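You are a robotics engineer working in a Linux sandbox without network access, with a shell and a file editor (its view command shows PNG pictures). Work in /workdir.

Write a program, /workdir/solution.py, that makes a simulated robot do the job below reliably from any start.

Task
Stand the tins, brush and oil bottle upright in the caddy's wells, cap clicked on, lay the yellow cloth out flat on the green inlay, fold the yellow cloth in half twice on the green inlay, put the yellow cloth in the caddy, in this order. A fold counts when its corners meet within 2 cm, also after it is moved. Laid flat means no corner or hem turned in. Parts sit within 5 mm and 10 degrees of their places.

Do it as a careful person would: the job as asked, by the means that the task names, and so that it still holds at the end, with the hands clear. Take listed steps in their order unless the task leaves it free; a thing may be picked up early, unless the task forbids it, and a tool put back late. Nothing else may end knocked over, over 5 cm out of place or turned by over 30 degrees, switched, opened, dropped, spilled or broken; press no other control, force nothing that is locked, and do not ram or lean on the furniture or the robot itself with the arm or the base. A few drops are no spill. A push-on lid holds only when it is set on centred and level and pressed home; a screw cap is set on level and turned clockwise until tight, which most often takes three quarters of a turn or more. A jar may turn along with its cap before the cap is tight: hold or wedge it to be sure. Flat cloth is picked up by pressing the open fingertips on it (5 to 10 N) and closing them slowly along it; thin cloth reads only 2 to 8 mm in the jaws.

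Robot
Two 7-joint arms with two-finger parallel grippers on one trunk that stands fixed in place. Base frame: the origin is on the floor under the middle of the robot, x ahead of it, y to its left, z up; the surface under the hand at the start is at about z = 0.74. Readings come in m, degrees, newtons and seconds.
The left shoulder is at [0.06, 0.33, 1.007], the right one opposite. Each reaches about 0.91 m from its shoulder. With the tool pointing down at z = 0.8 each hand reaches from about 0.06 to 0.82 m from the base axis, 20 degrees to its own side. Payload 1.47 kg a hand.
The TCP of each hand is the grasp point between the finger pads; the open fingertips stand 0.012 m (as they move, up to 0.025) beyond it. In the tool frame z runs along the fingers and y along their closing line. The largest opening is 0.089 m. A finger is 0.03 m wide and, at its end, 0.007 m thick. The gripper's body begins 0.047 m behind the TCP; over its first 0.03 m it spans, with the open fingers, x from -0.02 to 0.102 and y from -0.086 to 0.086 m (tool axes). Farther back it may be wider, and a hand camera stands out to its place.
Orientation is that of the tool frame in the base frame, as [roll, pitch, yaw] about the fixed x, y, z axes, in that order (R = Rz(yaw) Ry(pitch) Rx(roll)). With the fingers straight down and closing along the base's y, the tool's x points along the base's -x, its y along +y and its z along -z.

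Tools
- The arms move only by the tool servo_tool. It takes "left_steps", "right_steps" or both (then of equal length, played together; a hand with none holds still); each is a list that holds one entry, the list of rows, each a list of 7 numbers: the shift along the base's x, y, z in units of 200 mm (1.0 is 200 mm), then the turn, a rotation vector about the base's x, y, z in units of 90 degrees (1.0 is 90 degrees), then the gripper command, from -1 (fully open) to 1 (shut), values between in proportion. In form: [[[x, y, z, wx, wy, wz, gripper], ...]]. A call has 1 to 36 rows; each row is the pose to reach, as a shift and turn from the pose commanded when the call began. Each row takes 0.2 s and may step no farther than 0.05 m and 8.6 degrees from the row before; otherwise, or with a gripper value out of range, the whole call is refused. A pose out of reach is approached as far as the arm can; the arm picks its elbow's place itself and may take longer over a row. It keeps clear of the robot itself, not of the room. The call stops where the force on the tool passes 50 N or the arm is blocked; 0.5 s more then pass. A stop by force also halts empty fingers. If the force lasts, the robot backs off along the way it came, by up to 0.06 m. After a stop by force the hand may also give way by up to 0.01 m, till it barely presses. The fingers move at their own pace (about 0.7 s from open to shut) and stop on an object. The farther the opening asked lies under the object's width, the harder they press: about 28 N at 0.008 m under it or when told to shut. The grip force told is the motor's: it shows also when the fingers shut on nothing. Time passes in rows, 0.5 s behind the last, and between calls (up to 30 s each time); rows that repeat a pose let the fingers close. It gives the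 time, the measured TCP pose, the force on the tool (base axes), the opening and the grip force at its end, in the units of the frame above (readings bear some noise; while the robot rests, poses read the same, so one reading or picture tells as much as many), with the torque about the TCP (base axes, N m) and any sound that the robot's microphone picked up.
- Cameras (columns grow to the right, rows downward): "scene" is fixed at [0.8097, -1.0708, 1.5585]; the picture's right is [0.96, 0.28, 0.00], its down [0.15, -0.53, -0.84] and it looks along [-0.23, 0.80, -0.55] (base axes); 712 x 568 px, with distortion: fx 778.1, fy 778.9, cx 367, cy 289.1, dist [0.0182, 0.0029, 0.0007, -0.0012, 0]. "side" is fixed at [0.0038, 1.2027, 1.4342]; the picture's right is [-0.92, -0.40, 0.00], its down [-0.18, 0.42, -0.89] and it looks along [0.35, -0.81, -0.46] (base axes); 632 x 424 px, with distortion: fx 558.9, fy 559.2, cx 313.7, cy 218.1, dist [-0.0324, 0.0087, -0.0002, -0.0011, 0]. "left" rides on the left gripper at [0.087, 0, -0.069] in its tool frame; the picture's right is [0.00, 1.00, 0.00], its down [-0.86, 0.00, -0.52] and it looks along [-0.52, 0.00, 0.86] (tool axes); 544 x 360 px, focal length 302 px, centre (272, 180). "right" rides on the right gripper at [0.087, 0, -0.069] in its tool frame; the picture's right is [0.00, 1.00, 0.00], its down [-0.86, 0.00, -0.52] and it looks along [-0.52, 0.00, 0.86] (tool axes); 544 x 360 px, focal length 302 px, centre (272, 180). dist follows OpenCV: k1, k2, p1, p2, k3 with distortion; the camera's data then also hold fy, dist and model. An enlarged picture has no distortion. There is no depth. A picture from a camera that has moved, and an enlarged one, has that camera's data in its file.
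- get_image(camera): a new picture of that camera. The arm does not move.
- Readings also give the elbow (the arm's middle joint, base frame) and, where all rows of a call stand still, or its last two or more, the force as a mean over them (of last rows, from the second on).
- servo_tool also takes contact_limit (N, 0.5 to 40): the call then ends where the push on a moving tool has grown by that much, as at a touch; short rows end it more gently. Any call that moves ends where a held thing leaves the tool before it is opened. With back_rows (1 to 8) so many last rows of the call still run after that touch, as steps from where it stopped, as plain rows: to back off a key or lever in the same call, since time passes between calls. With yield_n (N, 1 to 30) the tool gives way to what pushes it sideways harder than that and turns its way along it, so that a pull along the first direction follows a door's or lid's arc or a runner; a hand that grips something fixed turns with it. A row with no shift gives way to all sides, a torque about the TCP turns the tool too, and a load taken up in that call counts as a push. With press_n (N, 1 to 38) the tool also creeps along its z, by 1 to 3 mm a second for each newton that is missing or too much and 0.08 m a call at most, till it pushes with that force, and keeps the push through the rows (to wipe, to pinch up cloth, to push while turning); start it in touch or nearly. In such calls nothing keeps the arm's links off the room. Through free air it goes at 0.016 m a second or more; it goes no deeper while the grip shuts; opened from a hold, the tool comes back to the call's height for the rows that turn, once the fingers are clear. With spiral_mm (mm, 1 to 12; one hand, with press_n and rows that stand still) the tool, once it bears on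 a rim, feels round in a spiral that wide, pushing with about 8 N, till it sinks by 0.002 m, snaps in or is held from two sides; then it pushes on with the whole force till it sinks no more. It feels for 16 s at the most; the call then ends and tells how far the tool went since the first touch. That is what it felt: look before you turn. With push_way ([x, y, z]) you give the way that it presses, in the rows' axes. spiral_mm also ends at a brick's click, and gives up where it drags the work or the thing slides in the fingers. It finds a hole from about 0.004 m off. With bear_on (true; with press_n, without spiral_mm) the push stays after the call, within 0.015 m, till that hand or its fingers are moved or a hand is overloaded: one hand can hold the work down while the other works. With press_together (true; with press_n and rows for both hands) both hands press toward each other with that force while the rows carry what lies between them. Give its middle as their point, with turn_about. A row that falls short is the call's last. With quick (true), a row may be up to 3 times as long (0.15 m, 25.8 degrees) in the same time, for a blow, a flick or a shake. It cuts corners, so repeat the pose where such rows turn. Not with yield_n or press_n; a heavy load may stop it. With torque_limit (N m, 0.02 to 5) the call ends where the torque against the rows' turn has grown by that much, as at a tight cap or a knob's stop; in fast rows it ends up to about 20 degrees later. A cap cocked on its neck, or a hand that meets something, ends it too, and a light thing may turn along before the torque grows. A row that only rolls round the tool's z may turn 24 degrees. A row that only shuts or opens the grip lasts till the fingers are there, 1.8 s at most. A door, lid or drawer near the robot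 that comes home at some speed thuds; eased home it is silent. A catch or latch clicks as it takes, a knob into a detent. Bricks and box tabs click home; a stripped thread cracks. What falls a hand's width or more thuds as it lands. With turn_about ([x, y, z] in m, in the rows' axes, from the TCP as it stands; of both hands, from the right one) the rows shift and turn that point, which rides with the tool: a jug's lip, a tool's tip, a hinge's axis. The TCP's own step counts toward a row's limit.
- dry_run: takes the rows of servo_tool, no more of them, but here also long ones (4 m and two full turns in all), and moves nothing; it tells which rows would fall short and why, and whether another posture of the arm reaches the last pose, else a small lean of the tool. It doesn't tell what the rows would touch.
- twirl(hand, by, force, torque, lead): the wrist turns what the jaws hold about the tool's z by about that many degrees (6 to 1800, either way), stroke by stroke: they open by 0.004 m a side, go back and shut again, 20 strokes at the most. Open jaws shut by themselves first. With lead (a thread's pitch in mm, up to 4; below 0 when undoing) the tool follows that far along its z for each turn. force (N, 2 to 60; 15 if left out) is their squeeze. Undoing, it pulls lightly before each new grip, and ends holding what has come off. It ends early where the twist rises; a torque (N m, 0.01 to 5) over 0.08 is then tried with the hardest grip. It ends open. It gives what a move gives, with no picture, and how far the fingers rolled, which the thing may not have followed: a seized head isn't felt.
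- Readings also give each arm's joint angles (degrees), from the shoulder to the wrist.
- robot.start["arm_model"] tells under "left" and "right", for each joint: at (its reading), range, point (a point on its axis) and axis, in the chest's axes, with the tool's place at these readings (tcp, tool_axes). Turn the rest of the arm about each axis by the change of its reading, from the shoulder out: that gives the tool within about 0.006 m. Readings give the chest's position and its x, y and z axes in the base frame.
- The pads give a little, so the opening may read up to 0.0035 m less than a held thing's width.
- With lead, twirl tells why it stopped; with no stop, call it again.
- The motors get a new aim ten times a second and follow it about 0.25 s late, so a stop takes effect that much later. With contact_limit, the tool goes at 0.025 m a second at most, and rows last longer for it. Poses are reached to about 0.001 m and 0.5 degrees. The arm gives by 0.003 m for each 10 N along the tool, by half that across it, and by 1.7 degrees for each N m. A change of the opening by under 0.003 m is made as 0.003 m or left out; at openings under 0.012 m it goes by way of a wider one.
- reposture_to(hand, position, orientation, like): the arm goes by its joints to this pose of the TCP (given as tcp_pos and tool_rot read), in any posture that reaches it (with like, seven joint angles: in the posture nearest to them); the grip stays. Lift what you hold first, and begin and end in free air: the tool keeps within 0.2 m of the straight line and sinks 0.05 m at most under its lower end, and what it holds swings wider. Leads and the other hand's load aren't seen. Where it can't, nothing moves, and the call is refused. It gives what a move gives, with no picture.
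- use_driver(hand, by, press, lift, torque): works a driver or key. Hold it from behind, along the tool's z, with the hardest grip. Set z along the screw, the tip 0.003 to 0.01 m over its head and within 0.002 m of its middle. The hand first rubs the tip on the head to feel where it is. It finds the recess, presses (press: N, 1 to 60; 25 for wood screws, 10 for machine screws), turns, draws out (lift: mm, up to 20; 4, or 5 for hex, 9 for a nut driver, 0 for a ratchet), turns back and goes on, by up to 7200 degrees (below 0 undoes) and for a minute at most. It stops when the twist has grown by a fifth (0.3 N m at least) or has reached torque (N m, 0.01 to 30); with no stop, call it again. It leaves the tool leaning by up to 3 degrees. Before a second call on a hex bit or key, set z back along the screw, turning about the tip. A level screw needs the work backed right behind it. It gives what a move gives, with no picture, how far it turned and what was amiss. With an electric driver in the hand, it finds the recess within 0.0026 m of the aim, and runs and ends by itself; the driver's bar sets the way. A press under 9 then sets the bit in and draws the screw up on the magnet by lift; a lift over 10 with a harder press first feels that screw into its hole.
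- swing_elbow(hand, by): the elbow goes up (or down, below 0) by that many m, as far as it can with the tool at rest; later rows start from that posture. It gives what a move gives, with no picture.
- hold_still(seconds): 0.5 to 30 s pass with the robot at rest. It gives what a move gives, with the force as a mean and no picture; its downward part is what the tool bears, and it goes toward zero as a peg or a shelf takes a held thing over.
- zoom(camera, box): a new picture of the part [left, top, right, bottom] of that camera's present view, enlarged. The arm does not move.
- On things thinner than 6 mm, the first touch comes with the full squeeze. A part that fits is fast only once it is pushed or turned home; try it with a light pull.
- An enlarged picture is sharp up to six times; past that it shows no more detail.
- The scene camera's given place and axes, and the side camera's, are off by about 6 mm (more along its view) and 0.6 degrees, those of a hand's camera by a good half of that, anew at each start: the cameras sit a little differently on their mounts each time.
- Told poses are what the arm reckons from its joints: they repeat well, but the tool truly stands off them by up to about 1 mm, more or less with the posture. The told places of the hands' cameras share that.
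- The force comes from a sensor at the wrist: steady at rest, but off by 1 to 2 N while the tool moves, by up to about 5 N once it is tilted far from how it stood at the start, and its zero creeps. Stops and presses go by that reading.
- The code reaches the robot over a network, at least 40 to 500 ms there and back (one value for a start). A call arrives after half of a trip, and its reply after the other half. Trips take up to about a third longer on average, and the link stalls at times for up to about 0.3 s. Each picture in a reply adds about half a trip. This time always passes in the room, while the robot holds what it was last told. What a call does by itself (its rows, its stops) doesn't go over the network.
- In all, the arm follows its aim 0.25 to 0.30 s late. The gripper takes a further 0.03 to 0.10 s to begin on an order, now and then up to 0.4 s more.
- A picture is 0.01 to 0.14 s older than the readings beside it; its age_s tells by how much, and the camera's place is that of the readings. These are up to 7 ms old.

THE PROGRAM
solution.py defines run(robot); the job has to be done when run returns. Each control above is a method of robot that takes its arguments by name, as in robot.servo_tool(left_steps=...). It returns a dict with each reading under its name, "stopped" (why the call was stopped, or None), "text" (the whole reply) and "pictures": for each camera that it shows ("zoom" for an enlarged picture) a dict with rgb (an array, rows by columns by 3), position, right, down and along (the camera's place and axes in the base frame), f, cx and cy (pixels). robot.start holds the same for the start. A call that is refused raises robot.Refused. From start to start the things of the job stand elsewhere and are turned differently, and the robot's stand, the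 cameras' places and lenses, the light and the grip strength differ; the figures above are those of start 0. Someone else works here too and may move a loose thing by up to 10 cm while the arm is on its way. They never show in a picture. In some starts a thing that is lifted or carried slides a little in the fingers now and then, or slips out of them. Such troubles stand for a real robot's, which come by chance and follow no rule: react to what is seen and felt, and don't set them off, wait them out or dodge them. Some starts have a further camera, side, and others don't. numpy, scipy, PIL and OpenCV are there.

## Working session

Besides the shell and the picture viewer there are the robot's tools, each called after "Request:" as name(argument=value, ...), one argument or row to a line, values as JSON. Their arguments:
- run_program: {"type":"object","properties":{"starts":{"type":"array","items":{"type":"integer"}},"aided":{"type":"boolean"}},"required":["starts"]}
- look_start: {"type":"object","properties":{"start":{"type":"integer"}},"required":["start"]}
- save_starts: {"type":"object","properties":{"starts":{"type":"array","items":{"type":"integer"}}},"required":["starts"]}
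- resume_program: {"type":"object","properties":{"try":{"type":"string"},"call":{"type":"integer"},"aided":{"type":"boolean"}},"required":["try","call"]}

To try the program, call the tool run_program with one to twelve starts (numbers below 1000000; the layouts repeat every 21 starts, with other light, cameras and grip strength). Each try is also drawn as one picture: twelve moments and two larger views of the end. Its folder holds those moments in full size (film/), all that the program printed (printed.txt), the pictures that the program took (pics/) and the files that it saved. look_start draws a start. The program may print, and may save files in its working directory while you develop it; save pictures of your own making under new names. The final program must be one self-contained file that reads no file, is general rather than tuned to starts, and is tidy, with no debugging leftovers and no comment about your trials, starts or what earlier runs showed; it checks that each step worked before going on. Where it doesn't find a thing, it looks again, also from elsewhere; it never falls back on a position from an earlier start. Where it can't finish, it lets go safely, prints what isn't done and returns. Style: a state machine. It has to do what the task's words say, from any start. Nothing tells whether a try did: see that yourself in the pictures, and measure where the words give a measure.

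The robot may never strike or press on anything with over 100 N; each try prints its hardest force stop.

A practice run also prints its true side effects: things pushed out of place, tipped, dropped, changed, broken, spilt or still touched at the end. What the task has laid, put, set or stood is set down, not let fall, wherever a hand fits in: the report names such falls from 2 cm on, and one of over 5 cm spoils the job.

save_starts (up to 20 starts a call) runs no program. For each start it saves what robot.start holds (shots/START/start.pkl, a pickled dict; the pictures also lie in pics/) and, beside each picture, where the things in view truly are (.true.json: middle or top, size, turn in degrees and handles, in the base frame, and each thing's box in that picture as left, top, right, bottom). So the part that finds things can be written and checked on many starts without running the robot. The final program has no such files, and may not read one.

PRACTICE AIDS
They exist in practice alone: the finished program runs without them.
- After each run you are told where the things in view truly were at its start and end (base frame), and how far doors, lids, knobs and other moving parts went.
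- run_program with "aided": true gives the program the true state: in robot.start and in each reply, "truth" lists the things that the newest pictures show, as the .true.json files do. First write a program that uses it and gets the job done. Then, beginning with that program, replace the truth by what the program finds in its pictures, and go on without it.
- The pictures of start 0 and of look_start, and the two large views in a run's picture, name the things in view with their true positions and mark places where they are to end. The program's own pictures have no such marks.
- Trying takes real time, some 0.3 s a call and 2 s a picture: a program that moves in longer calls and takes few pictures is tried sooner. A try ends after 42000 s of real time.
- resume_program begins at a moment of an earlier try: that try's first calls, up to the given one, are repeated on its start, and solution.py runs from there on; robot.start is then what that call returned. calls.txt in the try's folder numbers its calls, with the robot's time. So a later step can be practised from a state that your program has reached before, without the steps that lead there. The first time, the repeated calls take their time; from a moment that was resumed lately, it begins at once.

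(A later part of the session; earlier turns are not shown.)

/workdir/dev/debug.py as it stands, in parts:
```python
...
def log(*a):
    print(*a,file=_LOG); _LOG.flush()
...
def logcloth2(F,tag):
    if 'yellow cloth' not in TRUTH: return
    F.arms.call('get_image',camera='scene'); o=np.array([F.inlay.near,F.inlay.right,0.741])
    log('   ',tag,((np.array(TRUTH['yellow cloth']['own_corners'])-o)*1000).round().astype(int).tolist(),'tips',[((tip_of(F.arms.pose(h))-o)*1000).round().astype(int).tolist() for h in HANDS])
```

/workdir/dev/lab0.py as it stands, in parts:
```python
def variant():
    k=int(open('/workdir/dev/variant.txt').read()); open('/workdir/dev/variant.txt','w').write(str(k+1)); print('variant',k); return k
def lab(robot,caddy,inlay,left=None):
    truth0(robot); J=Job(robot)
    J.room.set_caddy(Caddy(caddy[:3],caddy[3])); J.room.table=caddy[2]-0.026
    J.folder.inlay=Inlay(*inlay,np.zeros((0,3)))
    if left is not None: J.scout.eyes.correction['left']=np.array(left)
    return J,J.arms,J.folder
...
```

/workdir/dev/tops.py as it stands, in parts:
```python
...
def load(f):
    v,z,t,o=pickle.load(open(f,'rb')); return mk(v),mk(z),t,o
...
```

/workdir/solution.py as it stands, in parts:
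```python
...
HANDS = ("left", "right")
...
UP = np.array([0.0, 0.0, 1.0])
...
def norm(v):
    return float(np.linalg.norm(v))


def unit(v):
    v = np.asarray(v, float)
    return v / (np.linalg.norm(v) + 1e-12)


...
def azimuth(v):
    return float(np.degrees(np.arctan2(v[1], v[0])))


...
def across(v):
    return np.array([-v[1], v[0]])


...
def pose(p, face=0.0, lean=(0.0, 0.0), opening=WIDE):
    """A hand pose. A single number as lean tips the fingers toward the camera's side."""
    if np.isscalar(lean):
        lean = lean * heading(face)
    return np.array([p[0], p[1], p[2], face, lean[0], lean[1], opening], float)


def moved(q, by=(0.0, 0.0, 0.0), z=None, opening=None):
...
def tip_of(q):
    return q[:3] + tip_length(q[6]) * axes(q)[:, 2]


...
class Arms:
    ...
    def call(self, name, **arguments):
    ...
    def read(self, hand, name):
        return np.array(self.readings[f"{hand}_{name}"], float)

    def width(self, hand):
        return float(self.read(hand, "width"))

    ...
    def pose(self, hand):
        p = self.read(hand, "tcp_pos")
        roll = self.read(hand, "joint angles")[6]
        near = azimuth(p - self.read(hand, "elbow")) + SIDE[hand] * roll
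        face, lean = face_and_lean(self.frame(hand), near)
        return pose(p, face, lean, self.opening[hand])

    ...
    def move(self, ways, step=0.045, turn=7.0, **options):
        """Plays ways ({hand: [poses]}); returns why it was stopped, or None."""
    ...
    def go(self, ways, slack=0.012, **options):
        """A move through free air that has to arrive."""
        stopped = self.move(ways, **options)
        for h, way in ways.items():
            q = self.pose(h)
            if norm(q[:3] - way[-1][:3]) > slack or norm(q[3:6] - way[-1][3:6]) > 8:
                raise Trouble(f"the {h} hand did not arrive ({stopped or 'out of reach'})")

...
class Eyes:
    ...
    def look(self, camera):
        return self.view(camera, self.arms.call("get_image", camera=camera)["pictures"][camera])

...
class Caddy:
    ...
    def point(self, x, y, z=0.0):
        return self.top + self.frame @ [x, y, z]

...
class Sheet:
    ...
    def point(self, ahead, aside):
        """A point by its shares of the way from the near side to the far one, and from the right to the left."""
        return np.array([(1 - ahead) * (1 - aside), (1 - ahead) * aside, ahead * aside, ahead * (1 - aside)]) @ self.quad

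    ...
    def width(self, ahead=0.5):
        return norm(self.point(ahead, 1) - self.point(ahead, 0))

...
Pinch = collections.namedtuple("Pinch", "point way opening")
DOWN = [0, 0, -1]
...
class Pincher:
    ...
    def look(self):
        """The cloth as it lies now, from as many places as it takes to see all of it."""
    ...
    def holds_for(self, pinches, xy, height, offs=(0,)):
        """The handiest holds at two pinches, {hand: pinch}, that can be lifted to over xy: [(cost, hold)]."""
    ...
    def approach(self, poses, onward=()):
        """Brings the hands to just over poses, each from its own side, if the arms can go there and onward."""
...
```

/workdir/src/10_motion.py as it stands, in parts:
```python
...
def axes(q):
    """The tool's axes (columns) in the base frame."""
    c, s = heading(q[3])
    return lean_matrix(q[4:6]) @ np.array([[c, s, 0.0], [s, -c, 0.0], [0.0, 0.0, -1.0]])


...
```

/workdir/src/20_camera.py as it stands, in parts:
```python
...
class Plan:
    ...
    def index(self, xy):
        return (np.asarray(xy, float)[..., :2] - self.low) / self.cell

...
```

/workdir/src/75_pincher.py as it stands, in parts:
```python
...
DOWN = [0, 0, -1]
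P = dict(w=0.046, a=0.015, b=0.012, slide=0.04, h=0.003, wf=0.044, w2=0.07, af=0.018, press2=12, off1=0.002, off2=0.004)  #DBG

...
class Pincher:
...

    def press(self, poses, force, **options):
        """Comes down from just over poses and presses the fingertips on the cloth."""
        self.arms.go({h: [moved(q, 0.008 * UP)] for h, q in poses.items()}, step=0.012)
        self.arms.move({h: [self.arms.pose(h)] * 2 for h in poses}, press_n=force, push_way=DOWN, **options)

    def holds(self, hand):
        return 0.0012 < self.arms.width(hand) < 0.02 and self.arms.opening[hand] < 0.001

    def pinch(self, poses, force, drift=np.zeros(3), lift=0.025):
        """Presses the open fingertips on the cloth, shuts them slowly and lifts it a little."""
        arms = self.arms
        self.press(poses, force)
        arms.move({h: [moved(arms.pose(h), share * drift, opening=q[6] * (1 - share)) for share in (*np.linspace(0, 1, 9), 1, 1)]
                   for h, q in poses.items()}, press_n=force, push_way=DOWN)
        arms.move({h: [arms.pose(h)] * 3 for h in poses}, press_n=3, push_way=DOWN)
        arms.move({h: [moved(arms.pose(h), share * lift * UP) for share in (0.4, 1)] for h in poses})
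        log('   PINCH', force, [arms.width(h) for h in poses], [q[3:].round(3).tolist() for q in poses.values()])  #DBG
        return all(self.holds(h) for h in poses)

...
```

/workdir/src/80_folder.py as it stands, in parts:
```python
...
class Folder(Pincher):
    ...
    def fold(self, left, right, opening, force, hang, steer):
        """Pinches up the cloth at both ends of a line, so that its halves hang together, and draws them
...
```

```bash
cd /workdir; cat src/80_folder.py src/90_job.py
```

```text
# ----------------------------------------------------------------------------
# Spreading, smoothing and folding the cloth, and putting it away
# ----------------------------------------------------------------------------

class Folder(Pincher):
    OFFS = (0, 15, -15, 30, -30, 45, -45, 60, -60, 75, -75)
    HIGH = 0.44

    def __init__(self, scout):
        super().__init__(scout)
        self.missed = []

    # Spreading

    @staticmethod
    def corner_pinch(corner, toward):
        """A pinch in a corner that closes square to its side that leads toward another corner."""
        inward = unit(corner.sides.sum(0))
        along, other = sorted(corner.sides, key=lambda side: -side @ unit(toward - corner.tip))
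        if corner.sharp > 0.4 and abs(along @ other) < 0.35:
            return Pinch(corner.tip + P['a'] * along + P['b'] * other, azimuth(across(along)), P['w'])
        return Pinch(corner.tip + 0.022 * inward, azimuth(inward), 0.046)

    def corner_pairs(self, sheet):
        """Corners for the left and the right hand, best the cloth's own that end a short side: [(score, a, b)]."""
        options = []
        corners = [c for c in sheet.corners if c.tip[0] > self.inlay.near - 0.02]
        for a, b in itertools.permutations(corners, 2):
            span, line = norm(a.tip - b.tip), unit(a.tip - b.tip)
            if span > 0.12 and abs(wrap(90 - azimuth(line))) < 115:
                between = b.tip + np.linspace(0.15, 0.85, 8)[:, None] * span * line
                edge = ramp(np.mean([sheet.off_outline(p) for p in between]), 0.018, 0.008) * max(a.sharp, b.sharp)
                ahead = ramp(-(sheet.middle - a.tip) @ across(line), 0.0, 0.05) * ramp(line[1], 0.3, 0.8)
                score = (1.5 * (a.sharp + b.sharp) + 5 * min(span, 0.3) - 2 * (span > LONG + 0.025)
                         + edge * (1.5 + 1.5 * ahead + 2.5 * ramp(abs(span - 0.285), 0.07, 0.035))
                         - sum(0.8 for p in self.missed for c in (a, b) if norm(p - c.tip) < 0.04))
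                options.append((score, a, b))
        return sorted(options, key=lambda o: -o[0])

    def take_corners(self, sheet, xy):
        """Pinches the cloth at the best two corners that can be reached and lifted; None if it isn't held."""
        pairs, options = self.corner_pairs(sheet), []
        for score, a, b in pairs[:30]:
            if len(options) < 8:
                pinches = {"left": self.corner_pinch(a, b.tip), "right": self.corner_pinch(b, a.tip)}
                options += [(score - 0.4 * cost, hold, a, b) for cost, hold in self.holds_for(pinches, xy, self.HIGH, self.OFFS)]
        for score, hold, a, b in sorted(options, key=lambda o: -o[0]):
            if self.approach(hold.poses, hold.lifting(xy, self.HIGH)):
                log('   choose', round(score, 2), round(pairs[0][0], 2), round(hold.line), [(c.tip.round(3).tolist(), round(c.sharp, 2)) for c in (a, b)])  #DBG
                self.missed += [a.tip, b.tip]
                if self.pinch(hold.poses, 7):
                    return hold
                self.missed = self.missed[:-2] + [c.tip for h, c in zip(HANDS, (a, b)) if not self.holds(h)]
                self.set_down()
                return None
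        self.fetch(sheet)
        return None

    def fetch(self, sheet):
        """Draws the cloth toward the near middle of the lane with one hand, so that other corners come in reach."""
        inlay = self.inlay
        goal = np.array([inlay.near + 0.15, inlay.middle(SHORT)])
        inner = sheet.border[::25] + 0.03 * np.array([unit(sheet.middle - p) for p in sheet.border[::25]])
        spots = [p for p in inner if p[0] > inlay.near + 0.01 and all(norm(p - other) > 0.04 for other in self.missed)]
        by = goal - sheet.middle if norm(goal - sheet.middle) > 0.05 else np.array([0.1, 0.0])
        for spot, hand in itertools.product(sorted(spots, key=lambda p: -p @ by)[:12], HANDS):
            for _, q in self.stances(hand, Pinch(spot, azimuth(by), 0.05), 0, self.OFFS)[:1]:
                end = np.maximum(spot + by, (inlay.near + 0.04, inlay.right + 0.04))
                there = {hand: by_tip(hand, at(end, self.room.table + 0.06), q[3], q[4:6])}
                self.scout.park(*HANDS)
                if self.approach({hand: q}, [there]):
                    self.missed.append(spot)
                    if self.pinch({hand: q}, 9, lift=0.05):
                        self.carry([there], step=0.03)
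                    return self.set_down([hand])
        raise Trouble("no part of the cloth can be reached")

    def spread(self, sheet):
        """Lifts the cloth by two corners, pulls it taut and draws it over the table's edge onto the inlay."""
        arms, inlay, table = self.arms, self.inlay, self.room.table
        aloft = np.array([inlay.near + 0.06, inlay.middle(SHORT)])
        hold = self.take_corners(sheet, aloft)
        if hold is None:
            return
        self.carry(hold.lifting(aloft, self.HIGH))
        arms.move({h: [moved(arms.pose(h), (0, SIDE[h] * max(0.02, 0.48 - hold.span) / 2, 0))] for h in HANDS},
                  step=0.02, contact_limit=3)
        hold = Hold({h: arms.pose(h) for h in HANDS}, table)
        log('   TAUT', round(hold.span, 4), arms.force('left'), arms.force('right'))  #DBG
        whole_length = sheet.nearly_open and abs(hold.span - 0.265) < 0.035
        hold.span = min(hold.span - 0.005, inlay.left - inlay.right - 0.04)
        y = inlay.middle(hold.span + 0.03)
        limit = min(farthest(h, y + SIDE[h] * hold.span / 2) for h in HANDS) - 0.025
        last = min(inlay.near + LONG - 0.012, limit)
        end = last if whole_length else inlay.near + 0.23

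        def over(x, height):
            return hold.at(np.array([x, y]), height)

        before, low = inlay.near - 0.06, 0.3 if whole_length else 0.16
        self.carry([over(aloft[0], self.HIGH), over(before, self.HIGH)] + [over(before, low)] * 3)
        self.carry([over(before + share * (end - before), height)
                    for share, height in ((0.35, 0.6 * low), (0.75, 0.045), (0.95, 0.025))], step=0.03)
        while end < last and self.trails():
            end = min(end + 0.06, last)
            self.carry([over(end - 0.015, 0.025)], step=0.02)
        self.carry([self.lowered(over(end, 0.0), 0.004)], step=0.02)
        logcloth2(self, 'laid')  #DBG
        self.let_go(HANDS, table + P['h'], (min(P['slide'], limit + 0.03 - end), 0))
        self.missed = []

    # Smoothing

    def sweep(self, sheet, place):
        """Holds the cloth down with one hand and rubs outward over a place of its border with the other,
        which rolls out a hem or corner that is turned up there."""
        arms, table = self.arms, self.room.table
        target = sheet.point(*place)
        way = unit(target - sheet.middle)
        hand, other = HANDS if way[1] > 0 else HANDS[::-1]
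        beyond_border = np.clip(sheet.shortfalls()[place], 0.012, 0.04)
        pins = self.stances(other, Pinch(sheet.middle - 0.09 * way, azimuth(way), 0.0), 0, self.OFFS)
        for reach in (beyond_border, beyond_border / 2, 0.0):
            ends = self.stances(hand, Pinch(target + reach * way, azimuth(way) + 90, 0.045), 0, self.OFFS[:5])
            for (_, end), (_, pin) in sorted(itertools.product(ends[:6], pins), key=lambda o: o[0][0] + o[1][0])[:40]:
                start = moved(end, at(-(reach + beyond_border + 0.025) * way, 0))
                poses = {h: start if h == hand else pin for h in HANDS}
                if arms_gap(*poses.values()) > 0.03 and self.approach(poses, [{**poses, hand: end}]):
                    log('   SWEEP', place, hand, end.round(3).tolist(), pin.round(3).tolist())  #DBG
                    self.press({other: pin}, 10, bear_on=True)
                    self.press({hand: start}, 4)
                    arms.move({hand: [moved(end, z=arms.pose(hand)[2])]}, step=0.012, press_n=4, push_way=DOWN)
                    arms.shift(hand, 0.04 * UP)
                    arms.shift(other, 0.04 * UP)
                    return

    def settle(self, sheet):
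        """Presses the two far corners down, and draws the cloth by them till all of it is on the inlay."""
        arms, table = self.arms, self.room.table
        near, right, left = self.inlay.overhang(sheet.border)
        spots = {h: sheet.border[np.argmax(sheet.border @ (1, SIDE[h]))] - (0.011, 0.014 * SIDE[h]) for h in HANDS}
        room_ahead = min(farthest(h, spot[1]) - spot[0] for h, spot in spots.items())
        by = np.array([min(0.07 if near > 0.018 else max(near + 0.006, 0.004), room_ahead + 0.006),
                       max(right + 0.004, 0) - max(left + 0.004, 0)])
        ends = {h: resting(h, by_tip(h, at(spots[h] + by, table), 90 * SIDE[h]), table) for h in HANDS}
        poses = {h: moved(q, at(-by, 0)) for h, q in ends.items()}
        log('   SETTLE', by.round(4), [q.round(3).tolist() for q in ends.values()])  #DBG
        if by[0] >= 0 and self.approach(poses, [ends]):
            self.press(poses, 6)
            arms.move({h: [moved(ends[h], z=arms.pose(h)[2])] for h in HANDS}, step=0.006, press_n=6, push_way=DOWN)
            arms.move({h: [moved(arms.pose(h), 0.04 * UP)] for h in HANDS})

    # Folding

    def fold(self, left, right, opening, force, hang, steer):
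        """Pinches up the cloth at both ends of a line, so that its halves hang together, and draws them
        over the table's edge onto the inlay; with `steer`, on round a bend until the fold faces the caddy."""
        inlay, line = self.inlay, unit(left - right)
        y = inlay.right + 0.27 if steer else inlay.middle(SHORT)
        before, low = np.array([inlay.near - 0.06, y]), max(hang - 0.06, 0.06)
        pinches = {"left": Pinch(left - P['af'] * line, azimuth(across(line)), opening),
                   "right": Pinch(right + P['af'] * line, azimuth(across(line)), opening)}
        hold = next((hold for _, hold in self.holds_for(pinches, before, hang + 0.03)
                     if self.approach(hold.poses, hold.lifting(before, hang + 0.03))), None)
        if hold is None:
            raise Trouble("the line to be folded along cannot be reached")
        log('   FOLD line', round(hold.line, 1), hold.middle.round(4), round(hold.span, 4))  #DBG
        if not self.pinch(hold.poses, force):
            return self.set_down()
        logcloth2(self, 'pinched')  #DBG
        self.carry([hold.at(hold.middle, hang + 0.03, hold.line)] + hold.lifting(before, hang + 0.03)[1:]
                   + [hold.at(before, low)] * 3, step=0.025)
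        over = inlay.near - 0.02 + hang
        way = [hold.at(np.array([inlay.near + 0.2 * hang, y]), 0.6 * low), hold.at(np.array([over, y]), 0.025)]
        if steer:
            radius = 0.1
            centre = np.array([over + 0.03, y - radius])
            way += [hold.at(centre + radius * heading(line), 0.02, line) for line in range(90, -1, -15)]
            last = hold.at(np.array([self.room.caddy.tray()[0], np.clip(0, inlay.right + 0.06, inlay.right + 0.09)]), 0.015, 0)
        else:
            last = hold.at(np.array([over + 0.05, y]), 0.015)
        self.carry(way + [last, self.lowered(last, 0.008)], step=0.02)
        self.let_go(HANDS, self.room.table + 0.012, (0, -0.02) if steer else (0.02, 0))

    def fold_first(self, sheet):
        ends = [sheet.point(0, aside) + unit(sheet.point(1, aside) - sheet.point(0, aside))
                * ((LONG + sheet.length(aside)) / 4 - P['off1']) for aside in (1, 0)]
        self.fold(*ends, P['wf'], 7, (LONG - P['wf']) / 2, False)

    def fold_second(self, sheet):
        near, far = sheet.point(0, 0.5), sheet.point(1, 0.5)
        aside = P['off2'] * across(unit(far - near))
        self.fold(far + aside, near + aside, P['w2'], P['press2'], (SHORT - P['w2']) / 2, True)

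    # Putting it away

    def stow(self, sheet):
        """Takes the folded cloth by the middle of its spine and draws it over the caddy's side into the tray."""
        caddy, table = self.room.caddy, self.room.table
        spine = sheet.point(0.5, 0)
        way = unit(sheet.point(0.5, 1) - spine)
        turn = wrap(caddy.yaw + 90 - azimuth(way))
        self.scout.park("left")
        for _, q in self.stances("right", Pinch(spine + 0.0125 * way, azimuth(way), 0.045), turn)[:6]:
            lean = (turning(np.radians(turn) * UP) @ at(q[4:6], 0))[:2]
            stations = [{"right": by_tip("right", at(caddy.point(0, y), table + height), q[3] + turn, lean)}
                        for y, height in ((0.16, 0.07), (0.06, 0.07), (0.0, 0.06), (-0.025, 0.025), (-0.028, 0.016))]
            if self.approach({"right": q}, stations):
                if not self.pinch({"right": q}, 12, at(way * q[6] / 2, 0), 0.012):
                    return self.set_down(["right"])
                self.carry(stations, step=0.015)
                return self.let_go(["right"], caddy.tray()[2] + 0.01)
        raise Trouble("the folded cloth cannot be reached")

    def in_tray(self):
        """The cloth as it is seen in the caddy, if all of it lies in the tray."""
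        caddy = self.room.caddy
        view = self.scout.view_of("right", caddy.tray(), 0.36)
        if view is None:
            raise Trouble("the right hand cannot look into the tray")
        plan = Plan(caddy.top[:2] - 0.25, caddy.top[:2] + 0.3, 0.001)
        sheet = Sheet.find([view], plan, caddy.tray()[2] + 0.004)
        logsheet(self, sheet, [view], 'tray')  #DBG
        inner = sheet and sheet.middle + 0.95 * (sheet.border - sheet.middle)
        return sheet if sheet and sheet.whole and all(caddy.over_tray(at(p, 0)) for p in inner[::10]) else None


# ----------------------------------------------------------------------------
# The job, as a state machine: each state does one step, checks it and names the next state
# ----------------------------------------------------------------------------

class Job:
    SETBACKS, ROUNDS, MISFIT = 7, 30, 0.04

    def __init__(self, robot):
        self.arms, self.room = Arms(robot), Room()
        self.scout = Scout(self.arms, Eyes(self.arms), self.room)
        self.stower, self.folder = Stower(self.scout), Folder(self.scout)
        self.setbacks = collections.Counter()
        self.part = self.held = self.sheet = None
        self.clicked = self.settled = self.done = False
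        self.folds = self.rounds = 0
        self.swept = []

    def run(self):
        state = self.get_ready
        while state:
            log('=====', state.__name__, self.part and self.part.name, _N[0])  #DBG
            try:
                state = state()
            except Trouble as trouble:
                state = self.recover(trouble)

    def recover(self, trouble):
        """Empties the hands and takes the job up again by looking, unless this step has failed too often."""
        print(f"Setback: {trouble}")
        log('TROUBLE', trouble)  #DBG
        self.setbacks[self.part] += 1
        try:
            if self.stower.holds():
                self.stower.put_back()
            elif self.stower.route:
                self.stower.let_go()
            elif self.folder.inlay:
                self.folder.bring_back()
        except Trouble as more:
            print(f"Setback: {more}")
        if self.setbacks[self.part] > self.SETBACKS:
            return None
        if self.room.caddy is None:
            return self.get_ready
        if self.part:
            return self.search_part
        return self.look_at_cloth if self.folder.inlay else self.find_inlay

    def get_ready(self):
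        self.scout.travel({"left": Scout.PARKED["left"], "right": viewing((0.5, -0.27, self.room.table), 0.48, 90)})
        self.scout.measure_caddy()
        return self.next_part

    # The tins, the brush, the bottle and its cap

    def next_part(self):
        self.part = next((shape for shape in PARTS if shape not in self.room.stowed), None)
        if self.part is None:
            return self.find_inlay
        return self.locate_part if self.part in self.room.places else self.search_part

    def search_part(self):
        self.stower.survey(self.part)
        return self.locate_part

    def locate_part(self):
        if not self.stower.locate(self.part):
            raise Trouble(f"the {self.part.name} or a thing near it is not where it was seen")
        (centre, axis), goal = self.room.places[self.part], self.room.goal(self.part)
        return self.check_part if norm(centre - goal[0]) < 0.004 and axis[2] > 0.98 else self.take_part

    def take_part(self):
        self.stower.plan(self.part)
        self.held = self.stower.pick(self.part)
        return self.carry_part

    def carry_part(self):
        self.stower.carry(self.part)
        self.held = self.stower.regard_held(self.part, self.held)
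        return self.put_part

    def put_part(self):
        goal = self.stower.route.goal
        self.stower.put(self.part, self.held, goal)
        return self.locate_part if self.room.caddy.over_tray(goal[0]) else self.check_part

    def check_part(self):
        if not self.stower.is_home(self.part):
            raise Trouble(f"the {self.part.name} does not stand in its place")
        if self.part is CAP and not self.clicked:
            return self.click_cap
        self.room.stowed.append(self.part)
        return self.next_part

    def click_cap(self):
        self.clicked = self.stower.press_cap()
        if not self.clicked:
            raise Trouble("the cap was not heard to click")
        return self.check_part

    # The cloth

    def find_inlay(self):
        self.scout.park("right")
        self.scout.calibrate_left()
        self.folder.find_inlay()
        return self.look_at_cloth

    def look_at_cloth(self):
        """Checks the last step on the cloth, and goes back as far as is needed if it did not work."""
        sheet = self.sheet = self.folder.look()
        while self.folds and sheet.misfit(self.folds) > self.MISFIT:
            self.folds -= 1
        if self.folds:
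            return self.fold_cloth if self.folds == 1 else self.stow_cloth
        overhang = self.folder.inlay.overhang(sheet.border)
        if not self.settled and (sheet.flat or overhang[0] > 0.018):
            return self.settle_cloth
        if sheet.flat and sheet.length() > sheet.width() and overhang.max() < 0.008:
            return self.fold_cloth
        return self.sweep_cloth if self.place_to_sweep() else self.spread_cloth

    def place_to_sweep(self):
        missing = self.sheet.shortfalls() if self.sheet.nearly_open and len(self.swept) < 4 else {}
        places = [p for p in missing if missing[p] > 0.009 and p not in self.swept]
        return max(places, key=lambda p: missing[p] + 0.01 * p[0], default=None)

    def spread_cloth(self):
        self.rounds += 1
        if self.rounds > self.ROUNDS:
            return None
        self.swept, self.settled = [], False
        self.folder.spread(self.sheet)
        return self.look_at_cloth

    def sweep_cloth(self):
        self.swept.append(self.place_to_sweep())
        self.settled = False
        self.folder.sweep(self.sheet, self.swept[-1])
        return self.look_at_cloth

    def settle_cloth(self):
        self.settled = True
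        self.folder.settle(self.sheet)
        return self.look_at_cloth

    def fold_cloth(self):
        self.folds += 1
        (self.folder.fold_first if self.folds == 1 else self.folder.fold_second)(self.sheet)
        return self.look_at_cloth

    def stow_cloth(self):
        self.folder.stow(self.sheet)
        sheet = self.folder.in_tray()
        self.done = sheet is not None and sheet.misfit(2) < self.MISFIT
        return None if self.done else self.look_at_cloth


def run(robot):
    truth0(robot)  #DBG
    Job(robot).run()
```

```bash
cd /workdir; cat dev/debug.py dev/lab0.py dev/e9.py dev/lf.py dev/l8.py; cat src/55_scout.py
```

```text
# ---- development only
import time as _time, pickle as _pickle
_LOG=open('log.txt','w')
def log(*a):
    print(*a,file=_LOG); _LOG.flush()
_call0=Arms.call
_N=[0]; _T0=_time.time(); TRUTH={}
def _call(self,name,**k):
    t=_time.time()
    try: r=_call0(self,name,**k)
    except Trouble as e:
        log('REFUSED',e); raise
    _N[0]+=1
    s=f'#{_N[0]} {name} t={r.get("time_s")} real{_time.time()-t:.0f}'
    if name=='servo_tool':
        s+=' '+str({a:b for a,b in k.items() if 'steps' not in a} or '')
        for h in HANDS:
            if h+'_steps' in k:
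                s+=f' n{len(k[h+"_steps"][0])} {h[0].upper()}{np.round(self.pose(h)[:3],4).tolist()}{np.round(self.pose(h)[3:6]).astype(int).tolist()} F{r[h+"_wrist_force"]} w{r[h+"_width"]} g{r[h+"_finger_force"]}'
        extra=[l for l in r['text'].split('\n') if not l.startswith(('time_s','left_','right_','chest','left joints','right joints'))]
        if extra: s+=' | '+' '.join(extra)[:200]
    elif name=='dry_run': s+=' '+r['text'][:400]
    else: s+=' '+str(k)
    if r.get('truth'):
        for x in r['truth']:
            TRUTH[x['name']+('T' if 'top' in x else '')]=x
    log(s)
    return r
Arms.call=_call
for _x in []: pass
def truth0(robot):
    for x in robot.start.get('truth',[]): TRUTH[x['name']+('T' if 'top' in x else '')]=x
def logcloth(tag=''):
    if 'yellow cloth' not in TRUTH: return None
    t=TRUTH['yellow cloth']; c=np.array(t['own_corners'])
    log('   CLOTH',tag,t['own_corners'],t['lies_open'],t['top_z'],'sides',np.round(np.linalg.norm(c-np.roll(c,-1,0),axis=1),3))
    return c

NAMES={POLISH:'polish tin',WAX:'wax tin',BOTTLE:'oil bottle',CAP:'black bottle cap',BRUSH:'dusting brush'}
def logtruth(shape,place):
    t=TRUTH.get(NAMES[shape])
    if t: log('      vs truth',np.round((place[0]-t['centre'])*1000,1),'truth',t['centre'],t['yaw'],t['tilt'])
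_K=[0]
def keep(tag,*things):
    _pickle.dump((things,TRUTH.get('yellow cloth')),open(f'k{_K[0]:02d}_{tag}.pkl','wb')); log('   kept',_K[0],tag); _K[0]+=1
def bare(v):
    return {k:x for k,x in v.__dict__.items() if k not in ('tones','colours','clear')}
def logsheet(F,S,views,tag='look'):
    keep(tag,[bare(v) for v in views],(F.inlay.near,F.inlay.right-0.33*(tag=='tray')))
    if S is None: return
    o=np.array([F.inlay.near,F.inlay.right]); t=TRUTH.get('yellow cloth'); s=''
    if t:
        c=np.array(t['own_corners']); d=np.linalg.norm(c[:,None]-c[None],axis=2)
        s=f" | open {t['lies_open']} c {((c-[*o,0.741])*1000).round().astype(int).tolist()} pairs {[round(1000*d[i,j]) for i,j in ((0,3),(1,2),(0,1),(2,3),(0,2),(1,3))]}"
    log(f"   SHEET k{_K[0]-1} area {S.area/LONG/SHORT:.3f} L {[round(1000*S.length(a)) for a in (0.1,0.9)]} W {[round(1000*S.width(a)) for a in (0.1,0.9)]} short {[round(v*1000) for v in S.shortfalls().values()] if S.nearly_open else ''} over {(F.inlay.overhang(S.border)*1000).round().astype(int).tolist()}"+s)
def logcloth2(F,tag):
    if 'yellow cloth' not in TRUTH: return
    F.arms.call('get_image',camera='scene'); o=np.array([F.inlay.near,F.inlay.right,0.741])
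    log('   ',tag,((np.array(TRUTH['yellow cloth']['own_corners'])-o)*1000).round().astype(int).tolist(),'tips',[((tip_of(F.arms.pose(h))-o)*1000).round().astype(int).tolist() for h in HANDS])

def variant():
    k=int(open('/workdir/dev/variant.txt').read()); open('/workdir/dev/variant.txt','w').write(str(k+1)); print('variant',k); return k
def lab(robot,caddy,inlay,left=None):
    truth0(robot); J=Job(robot)
    J.room.set_caddy(Caddy(caddy[:3],caddy[3])); J.room.table=caddy[2]-0.026
    J.folder.inlay=Inlay(*inlay,np.zeros((0,3)))
    if left is not None: J.scout.eyes.correction['left']=np.array(left)
    return J,J.arms,J.folder
def corners(A,tag=''):
    A.call('zoom',camera='scene',box=[150,100,550,500]); c=np.array(TRUTH['yellow cloth']['own_corners'])
    d=np.linalg.norm(c[:,None]-c[None],axis=2)
    print(tag,(c*1000).round().astype(int).tolist(),'max',round(d.max()*1000),'w',[A.width(h) for h in HANDS]); return c
def logtips(self,tag): corners(self.arms,'  '+tag)
import random
def skip_parts(J):
    A=J.arms; J.get_ready(); J.scout.eyes.look('scene')
    b=TRUTH['dusting brush']; q=pinching(Pinch(np.array(b['centre'][:2]),0,0.035),0.743,b['yaw'],0)
    J.scout.travel({'right':q}); A.move({'right':[moved(q,opening=0)]*3})
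    q2=pose([J.room.caddy.top[0]+0.0,J.room.caddy.top[1]-0.165,q[2]+0.001],0,0,0)
    A.go({'right':[moved(q,(0,0,0.13),opening=0),moved(q2,(0,0,0.13)),q2,moved(q2,opening=0.025),moved(q2,(0,0,0.15),opening=0.025)]})
class Lab(Job):
    LIMIT=2400; cycles=1
    def get_ready(self):
        if self.room.caddy is None and not hasattr(self,'x'):
            self.x=1; skip_parts(Job0(self))
        return self.find_inlay
    def look_at_cloth(self):
        if _time.time()-_T0>self.LIMIT: print('time up'); return None
        return Job.look_at_cloth(self)
    def stow_cloth(self):
        if self.cycles: self.cycles-=1; self.folds=0; return self.spread_cloth
        return Job.stow_cloth(self)
class Job0:
    def __init__(self,J): self.arms,self.scout,self.room=J.arms,J.scout,J.room; self.get_ready=lambda:Job.get_ready(J)
def run(robot):
    truth0(robot); J=Lab(robot); J.run(); print('done',J.done,'rounds',J.rounds,int(_time.time()-_T0))
import sys,re,glob,numpy as np
for d in sorted(glob.glob('/workdir/runs/'+sys.argv[1])):
    L=open(d+'/log.txt').read().split('\n'); last=None; on=0
    for l in L:
        if 'SHEET' in l:
            c=re.search(r' c (.*) pairs',l); k=l.split()[1]
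            if on: print('  after',k,c.group(1).replace(' ','')); on=0
            last=(k,c and c.group(1).replace(' ',''))
        if 'FOLD line' in l: print(d[18:],last[0],last[1],'line',l.split()[2]); on=1
        if 'pinched' in l: print('  '+l.strip().replace(' ',''))
def smooth(F,sheet,style):
    A,table=F.arms,F.room.table
    nr,nl,fl,fr=sheet.box; out=unit(fl-nl); side=unit(fl-fr)
    for hand,other,corner in (('left','right',fl),('right','left',fr)):
        s=SIDE[hand]
        pin=(fl+fr)/2-0.23*out-s*0.03*side
        q=F.resting(other,by_tip(other,at(pin,table),outward(other,pin)-s*60),0.003)
        F.scout.travel({other:moved(q,0.02*UP),hand:by_tip(hand,at(corner-0.06*out,table+0.12),0)})
        A.go({other:[q]}); A.move({other:[A.pose(other)]*3},press_n=10,push_way=[0,0,-1],bear_on=True)
        for inset in style['insets']:
            edge=corner-s*inset*side
            way=out
            face=azimuth(way)+(0 if style['narrow'] else s*90)
            end=edge+0.022*way
            qe=by_tip(hand,at(end,table),face)
            def st(p,h): 
                return F.resting(hand,by_tip(hand,at(p,table),face,qe[4:6]),h,opening=style['open'])
            a,b=st(edge-0.06*way,style['h']),st(end,style['h'])
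            A.go({hand:[moved(A.pose(hand),z=a[2]+0.04),moved(a,0.04*UP),moved(a,0.005*UP),a]},step=0.03)
            if style['press']:
                A.move({hand:[A.pose(hand)]*2},press_n=style['press'],push_way=[0,0,-1]); b[2]=A.pose(hand)[2]
                A.move({hand:[b]},step=0.012,press_n=style['press'],push_way=[0,0,-1])
            else: A.move({hand:[b]},step=0.012)
            A.shift(hand,0.04*UP); corners(A,f' swept {hand} {inset} {qe[4:6].round()}')
        A.shift(other,0.05*UP)
def run(robot):
    k=variant()
    J,A,F=lab(robot,(0.6981,-0.3192,0.7654,-0.04),(0.457,-0.179,0.244),[-3.92e-03,3.06e-04,1.989e-03,-2.107e-03,-3e-05,2.891e-03])
    style=[dict(narrow=0,open=0,h=0.002,press=0,insets=(0.018,)),dict(narrow=1,open=0.07,h=0.002,press=4,insets=(0.04,)),dict(narrow=0,open=0,h=0.002,press=3,insets=(0.018,))][k]
    for i in range(2):
        sheet=F.look('round'); corners(A,f'{sheet.size.round(4)} {TRUTH["yellow cloth"]["lies_open"]}')
        if i==0: smooth(F,sheet,style)


# ----------------------------------------------------------------------------
# Looking about with the hands' cameras
# ----------------------------------------------------------------------------

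class Scout:
    PARKED = {"left": pose((0.36, 0.38, 1.08)), "right": pose((0.36, -0.38, 1.08))}
    LOOKOUTS = (((0.55, -0.27), 90), ((0.47, -0.2), 0), ((0.42, -0.33), -90),
                ((0.5, 0.0), 60), ((0.72, -0.3), 0), ((0.7, 0.0), 20))
    MOUNTING = (0.003, 0.003, 0.006, 0.006, 0.006, 0.006)

    def __init__(self, arms, eyes, room):
        self.arms, self.eyes, self.room = arms, eyes, room

    def way_to(self, goals, height=0.11, via=None):
        """The stations that take one or both hands to poses, over the top of everything on the table."""
        def raised(q):
            return moved(q, UP * max(0, self.room.table + height - lowest(q)))

        starts = {h: self.arms.pose(h) for h in goals}
        stations = [{h: raised(poses[h]) for h in goals} for poses in (starts, via, goals) if poses]
        way = stations[:1] * 2 if any(stations[0][h][2] > starts[h][2] + 0.005 for h in goals) else []
        for a, b in zip(stations, stations[1:]):
            count = max(int(max(norm(b[h][:3] - a[h][:3]) / 0.13, norm(b[h][3:6] - a[h][3:6]) / 40)) + 1 for h in goals)
            way += [{h: drawn_in(h, raised(a[h] + (b[h] - a[h]) * k / count)) for h in goals} for k in range(1, count)]
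            way += [b]
        if any(stations[-1][h][2] > goals[h][2] for h in goals):
            way += [stations[-1], goals]
        return way

    def travel(self, goals, height=0.11):
        self.arms.go(by_hand(self.way_to(goals, height)))

    def park(self, *hands):
        self.travel({h: self.PARKED[h] for h in hands})

    def view_of(self, hand, target, distance, slants=(0, -15, -30), faces=range(-135, 136, 15)):
        """Goes to the handiest pose that looks at the target and takes a picture; None if there is none."""
        now, options = self.arms.pose(hand), []
        for (rank, slant), face in itertools.product(enumerate(slants), faces):
            q = viewing(target, distance, wrap(face), slant)
            q[2] += max(0, self.room.table + 0.105 - lowest(q))
            options.append((strain(hand, q) + rank + abs(q[3] - now[3]) / 400 + abs(q[3]) / 300, q))
        for _, q in sorted((o for o in options if o[0] < np.inf), key=lambda o: o[0])[:3]:
            try:
                self.travel({hand: q})
            except Trouble:
                continue
            return self.eyes.look(hand)
        return None

    def lookout(self, k):
        xy, face = self.LOOKOUTS[k]
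        return self.view_of("right", at(xy, self.room.table), 0.48, (0,), (face, face / 2))

    def find_caddy(self):
        """Looks until the caddy shows; returns it with the picture."""
        for k in range(len(self.LOOKOUTS)):
            view = self.lookout(k)
            caddy = view and Caddy.find(view, self.room.table, self.room.stowed)
            if caddy:
                return caddy, view
        raise Trouble("the caddy was not found")

    def measure_caddy(self):
        """Measures the caddy's place from several sides; the first time, also the table's height
        and the right camera's mounting error."""
        room = self.room
        caddy, first = self.find_caddy()
        views = [self.view_of("right", caddy.point(0, -0.07), 0.27, slants, faces)
                 for slants, faces in (((31, 15), (130, 110)), ((0,), (0,)), ((31, 15), (-130, -110)))]
        views = [first] + [view for view in views if view]
        known = "right" in self.eyes.correction
        spread = None if known else (0.014, 0.014, 0.008, 0.05) + self.MOUNTING
        caddy, share, correction = caddy.fit(views, 0.014, room.stowed, spread)
        log('   caddy', caddy.top, caddy.yaw, share, correction)  #DBG
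        if share < 0.5 or len(views) < 3:
            raise Trouble("the views of the caddy do not agree")
        room.set_caddy(caddy)
        if not known:
            room.table = caddy.top[2] - caddy.HEIGHT
            self.adjust("right", correction, first)

    def calibrate_left(self):
        """Learns the left camera's mounting error from views of the caddy."""
        caddy = self.room.caddy
        faces = outward("left", caddy.top) + np.array([0, -15, 15])
        views = [self.view_of("left", caddy.point(0, 0.03), distance, (-20, -30, -40, -50), faces)
                 for distance in (0.45, 0.3)]
        views = [view for view in views if view]
        if views:
            _, share, correction = caddy.fit(views, 0.014, self.room.stowed, (0.0002,) * 4 + self.MOUNTING)
            log('   left', len(views), share, correction)  #DBG
            if share > 0.3:
                return self.adjust("left", correction, views[0])
        raise Trouble("the left camera does not find the caddy where the right one did")

    def adjust(self, hand, correction, view):
        """Keeps a camera's mounting error, and the colour that it gives the table beside the caddy."""
        caddy = self.room.caddy
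        beside = np.array([caddy.point(x, y, -caddy.HEIGHT) for x in (-0.2, -0.17, -0.145, 0.145, 0.17, 0.2)
                           for y in np.linspace(-0.12, 0.12, 13)])
        self.eyes.grey[hand] = np.median(view.sample(view.rgb, beside[view.sees(beside)]), axis=0)
        self.eyes.correction[hand] = correction

    def caddy_stands(self, view, least=0.45, slack=0.003):
        """Whether the picture shows the caddy where it was measured."""
        caddy, share, _ = self.room.caddy.fit([view], 0.004, self.room.stowed)
        log('   caddy check', np.round((caddy.top - self.room.caddy.top) * 1000, 1), round(caddy.yaw - self.room.caddy.yaw, 2), round(share, 2))  #DBG
        return share > least and norm(caddy.top - self.room.caddy.top) < slack
```

```bash
cd /workdir; sed -n 60,80p runs/011_start5/calls.txt | cut -c1-200; python dev/lf.py '028_start9' ; python dev/lf.py '028_start2'
```

```text
60 140.3 s zoom
61 145.6 s servo_tool
62 145.9 s zoom
63 147.2 s servo_tool
64 149.4 s servo_tool
65 155.4 s servo_tool
66 156.9 s servo_tool
67 160.1 s servo_tool
68 160.4 s get_image
69 162.2 s servo_tool
70 162.5 s get_image
71 165.3 s servo_tool
72 165.5 s get_image
73 172.0 s servo_tool
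74 173.4 s servo_tool
75 181.9 s servo_tool
76 183.2 s servo_tool
77 183.4 s zoom
78 183.9 s zoom
79 184.2 s zoom
80 188.2 s servo_tool
start9 k3 [[43,369,0],[30,74,0],[433,46,10],[458,336,0]] line 87.2
  pinched[[59,368,0],[46,74,0],[414,50,10],[434,340,0]]tips[[243,337,25],[231,80,24]]
  after k4 [[26,346,14],[29,53,2],[30,44,0],[31,334,11]]
start9 k4 [[26,346,14],[29,53,2],[30,44,0],[31,334,11]] line 0.7
  pinched[[20,308,2],[33,86,1],[34,74,0],[26,308,1]]tips[[203,200,28],[50,199,26]]
  after k5 [[135,204,7],[140,194,0],[147,217,2],[137,202,5]]
start2 k20 [[425,41,12],[433,332,15],[24,329,1],[32,34,0]] line 91.7
  pinched[[413,41,12],[418,335,15],[53,331,1],[60,37,0]]tips[[226,314,22],[232,56,24]]
```

```bash
cd /workdir; cat > dev/m1.py <<'EOF'
def cs(A):
    A.call('get_image',camera='scene'); return np.array(TRUTH['yellow cloth']['own_corners'])*1000
def ft(A,z=None):
    v=np.array([[*A.force(h),*A.read(h,'ft_torque')] for h in HANDS]); return v if z is None else v-z
def show(A,z): 
    v=ft(A,z); return ' '.join(f"F{v[i,0]:.1f},{v[i,2]:.1f} Ty{v[i,4]:.3f}" for i in (0,1))
def run(robot):
    k=variant()
    J,A,F=lab(robot,(0.6981,-0.3192,0.7654,-0.04),(0.457,-0.179,0.244),[-3.92e-03,3.06e-04,1.989e-03,-2.107e-03,-3e-05,2.891e-03])
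    sheet=F.look(); c=cs(A); print(c.round().astype(int).tolist(),(sheet.quad*1000).round().astype(int).tolist(),TRUTH['yellow cloth'].get('size'))
    order=[int(np.argmin(np.linalg.norm(c[:,:2]-1000*p,axis=1))) for p in sheet.quad]
    for share,w,force,n in [[(0.5,0.044,7,9),(0.3,0.044,14,9),(0.68,0.075,10,14)]][k]:
        left,right=sheet.point(share,1),sheet.point(share,0); line=unit(left-right)
        pinches={"left": Pinch(left-0.018*line,azimuth(across(line)),w),"right": Pinch(right+0.018*line,azimuth(across(line)),w)}
        hold=next(h for _,h in F.holds_for(pinches,np.array([0.5,0]),0.1) if F.approach(h.poses))
        poses=hold.poses
        A.go({h:[moved(q,0.006*UP)] for h,q in poses.items()},step=0.012); z=ft(A); c0=cs(A)
        print('---',share,w,force,[q[3:6].round().tolist() for q in poses.values()])
        for i in range(2):
            A.move({h:[A.pose(h)]*4 for h in poses},press_n=force,push_way=DOWN); print(' press',show(A,z),[round(1000*(tip_of(A.pose(h))[2]-0.74),1) for h in HANDS])
        cuts=np.linspace(0,1,4)
        for a,b in zip(cuts,cuts[1:]):
            A.move({h:[moved(A.pose(h),opening=w*(1-s)) for s in np.linspace(a,b,n//3+1)] for h in poses},press_n=force,push_way=DOWN)
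            s=show(A,z); d=(cs(A)-c0)[order,0]; print(f' w{[round(1000*A.width(h)) for h in HANDS]} L {d[1]:.0f} {-d[2]:.0f} R {d[0]:.0f} {-d[3]:.0f}',s)
        A.move({h:[moved(A.pose(h),opening=w*s) for s in np.linspace(0,1.05,8)] for h in poses},press_n=force,push_way=DOWN)
        A.move({h:[moved(A.pose(h),0.04*UP)] for h in poses})
        d=(cs(A)-c0)[order,0]; print(f' undone L {d[1]:.0f} {-d[2]:.0f} R {d[0]:.0f} {-d[3]:.0f}')
    F.look()
EOF
echo 0 > dev/variant.txt; dev/mk.sh dev/lab0.py dev/m1.py; python -c "import ast;ast.parse(open('solution.py').read())"; cat dev/mk.sh
```

```text
#!/bin/bash
cd /workdir; cat src/*.py dev/debug.py "$@" > solution.py; python3 -c "import ast;ast.parse(open('solution.py').read())"
```

Request:
resume_program(
  try="011_start5",
  call=71,
  aided=true,
)

```text
start 5: the program crashed; ended at 238 s after 38 calls; force stops 0; side effects: none; picture: runs/029_start5/film.png
truly, at the start (base frame, m): polish tin middle [0.492, -0.244, 0.762], turned -87.0 degrees; wax tin middle [0.459, -0.33, 0.762], turned -12.0 degrees; oil bottle middle [0.525, -0.349, 0.782], turned 143.0 degrees; dusting brush middle [0.5, -0.144, 0.748], turned 35.0 degrees; black bottle cap middle [0.504, -0.458, 0.749], turned 160.0 degrees; yellow cloth middle [0.699, 0.022, 0.756], its own corners [[0.645, 0.07, 0.741], [0.58, 0.041, 0.757], [0.754, -0.099, 0.743], [0.743, 0.064, 0.742]], 23% lying open; green inlay top [0.738, 0.177, 0.74], turned -90.0 degrees; caddy top [0.698, -0.288, 0.745], turned -90.0 degrees; caddy middle [0.698, -0.32, 0.753], turned -90.0 degrees
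truly, at the end (base frame, m): polish tin middle [0.492, -0.244, 0.762], turned -87.0 degrees; wax tin middle [0.459, -0.33, 0.762], turned -12.0 degrees; oil bottle middle [0.525, -0.349, 0.782], turned 143.0 degrees; dusting brush middle [0.695, -0.484, 0.748], turned -31.0 degrees; black bottle cap middle [0.504, -0.458, 0.749], turned 160.0 degrees; yellow cloth middle [0.706, -0.015, 0.742], its own corners [[0.512, -0.165, 0.741], [0.515, 0.125, 0.743], [0.895, 0.133, 0.761], [0.901, -0.148, 0.741]], 92% lying open; green inlay top [0.738, 0.177, 0.74], turned -90.0 degrees; caddy top [0.698, -0.288, 0.745], turned -90.0 degrees; caddy middle [0.698, -0.32, 0.753], turned -90.0 degrees; blue t-shirt middle [0.645, 0.332, 0.762], its own corners (two of the hem, then the upper outer ends) [[0.594, 0.309, 0.743], [0.649, 0.338, 0.742], [0.679, 0.27, 0.741], [0.601, 0.447, 0.741]], the middle of its top edge [0.69, 0.367, 0.742], 22% lying open
variant 0
[[505, -173, 741], [496, 122, 743], [896, 127, 769], [912, -142, 741]] [[505, -176], [490, 125], [901, 139], [916, -148]] None
--- 0.5 0.044 7 [[-87.0, 0.0, -0.0], [93.0, -0.0, 0.0]]
 press F-1.1,6.5 Ty0.070 F-0.7,6.7 Ty0.100 [np.float64(1.9), np.float64(2.2)]
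 press F-1.1,6.7 Ty0.080 F-0.9,6.8 Ty0.090 [np.float64(1.9), np.float64(2.2)]
 w[27, 28] L 8 -2 R 9 2 F-1.1,6.7 Ty0.010 F-1.2,7.2 Ty0.100
 w[13, 13] L 15 5 R 16 10 F-0.3,6.0 Ty0.010 F-0.2,6.6 Ty0.030
 w[4, 3] L 17 7 R 19 12 F-0.7,8.7 Ty-0.010 F1.1,6.2 Ty-0.030
 undone L 12 1 R 4 13
--- 0.3 0.044 14 [[-87.0, 0.0, -0.0], [93.0, -0.0, 0.0]]
 press F-2.1,15.4 Ty0.280 F-1.9,13.5 Ty0.280 [np.float64(1.4), np.float64(2.0)]
 press F-1.4,13.8 Ty0.230 F-2.1,13.6 Ty0.260 [np.float64(1.5), np.float64(2.0)]
 w[28, 27] L 9 -0 R 9 -1 F-2.2,15.4 Ty0.300 F-2.3,13.6 Ty0.170
 w[13, 13] L 18 -0 R 17 -1 F-1.5,14.2 Ty0.220 F-1.0,13.0 Ty0.120
 w[4, 3] L 23 -0 R 21 -2 F-2.3,13.2 Ty0.140 F-0.8,13.0 Ty0.040
 undone L 7 -0 R 3 -2
Traceback (most recent call last):
  File "solution.py", line 2204, in run
    hold=next(h for _,h in F.holds_for(pinches,np.array([0.5,0]),0.1) if F.approach(h.poses))
StopIteration
```

```bash
cd /workdir; python - <<'EOF'
import re
s=open('src/75_pincher.py').read()
a=s.index('    def press(self, poses, force, **options):'); b=s.index('    def holds(self, hand):')
s=s[:a]+'''    def load(self, hand):
        """The force on a hand, and the torque about its fingertips."""
        q, force = self.arms.pose(hand), self.arms.force(hand)
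        return np.array([force, self.arms.read(hand, "ft_torque") - np.cross(tip_of(q) - q[:3], force)])

    def press(self, poses, force):
        """Comes down from just over poses and presses on the cloth, rocking each hand until both of its
        fingertips bear alike. Returns the reading that stands for the force."""
        arms = self.arms
        arms.go({h: [moved(q, 0.006 * UP)] for h, q in poses.items()}, step=0.012)
        idle = {h: self.load(h) for h in poses}
        reading = float(np.clip(force + np.mean([load[0, 2] for load in idle.values()]), 2, 30))
        rock = {h: np.zeros(7) for h in poses}
        for _ in range(7):
            arms.move({h: [arms.pose(h) + rock[h]] * 4 for h in poses}, press_n=reading, push_way=DOWN)
            even = True
            for h, q in poses.items():
                push, torque = self.load(h) - idle[h]
                line, lever = unit(axes(q)[:2, 1]), q[6] / 2 + 0.0035
                uneven = across(torque) @ line / (force * lever)
                rock[h][4:6] = line * np.clip(uneven, -1, 1) * P['gain']
                even &= push[2] > 0.6 * force and (abs(uneven) < P['even'] or q[6] == 0)
                log('   press', h, round(push[2], 1), round(uneven, 2), arms.pose(h)[4:6].round(2))  #DBG
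            if even:
                break
        return reading

'''+s[b:]
s=s.replace('''        self.press(poses, force)
        arms.move({h: [moved(arms.pose(h), share * drift, opening=q[6] * (1 - share)) for share in (*np.linspace(0, 1, 9), 1, 1)]
                   for h, q in poses.items()}, press_n=force, push_way=DOWN)''','''        reading = self.press(poses, force)
        arms.move({h: [moved(arms.pose(h), share * drift, opening=q[6] * (1 - share)) for share in (*np.linspace(0, 1, P['n']), 1, 1)]
                   for h, q in poses.items()}, press_n=reading, push_way=DOWN)
        logcloth2(self, 'shut')  #DBG''')
s=s.replace("off1=0.002, off2=0.004)","off1=0.002, off2=0.004, gain=0.9, even=0.15, n=9, press1=7)")
open('src/75_pincher.py','w').write(s)
s=open('src/80_folder.py').read()
s=s.replace("self.fold(*ends, P['wf'], 7,","self.fold(*ends, P['wf'], P['press1'],")
open('src/80_folder.py','w').write(s)
EOF
for r in 9 12 19 3; do grep -m1 ' inlay ' runs/028_start$r/log.txt; done; sed -n 82,90p runs/028_start9/calls.txt;  sed -n 154,162p runs/028_start12/calls.txt; grep -n "=====" runs/028_start9/log.txt | head -20
```

```text
   inlay 0.307 -0.129 0.29400000000000004 47 [ 0.54847126 -0.27048961  0.76514939] 0.27372787450187186 [0.00011206748347778631, -0.0020628945492300824, 0.003723287682895589, 0.0010512300680810202, -0.003526800876047109, 0.00013486958159025976]
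   inlay 0.357 -0.179 0.244 49 [ 0.59793564 -0.3195492   0.76723927] -0.1565892076248856 [-0.0014500194376915574, 0.0029011825090018086, -0.003085291227018556, -0.00619249991353546, -0.0005137880245491848, -0.0014390817664443124]
   inlay 0.40900000000000003 -0.030999999999999972 0.392 49 [ 0.64809219 -0.17209886  0.76536575] 0.010537809117201813 [0.0004911104004435204, 0.0009635138948877347, -0.0031858506859093203, -0.003722013385547277, -0.0033546223304738465, -0.00300909039892207]
   inlay 0.40700000000000003 -0.179 0.242 49 [ 0.64752155 -0.32052129  0.76428659] 0.2563972873520211 [0.0016167948246375292, 0.0025696610649464493, -0.003781795209363862, -0.0035494729764558044, -0.0003851253428738879, -0.007011307420292933]
82 171.3 s servo_tool
83 172.3 s servo_tool
84 172.6 s get_image
85 174.2 s servo_tool
86 174.4 s get_image
87 177.1 s servo_tool
88 177.3 s get_image
89 178.2 s dry_run
90 183.7 s servo_tool
154 292.7 s servo_tool
155 294.4 s servo_tool
156 300.4 s servo_tool
157 301.4 s servo_tool
158 301.6 s get_image
159 303.3 s servo_tool
160 303.5 s get_image
161 304.4 s dry_run
162 310.5 s servo_tool
1:===== get_ready None 0
20:===== find_inlay None 16
30:===== look_at_cloth None 23
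37:===== spread_cloth None 27
58:===== look_at_cloth None 43
65:===== spread_cloth None 47
91:===== look_at_cloth None 68
101:===== settle_cloth None 75
109:===== look_at_cloth None 81
119:===== fold_cloth None 88
135:===== look_at_cloth None 100
143:===== fold_cloth None 105
159:===== look_at_cloth None 117
166:===== stow_cloth None 121
167:===== spread_cloth None 121
188:===== look_at_cloth None 137
195:===== spread_cloth None 141
208:===== look_at_cloth None 151
215:===== spread_cloth None 155
228:===== look_at_cloth None 165
```

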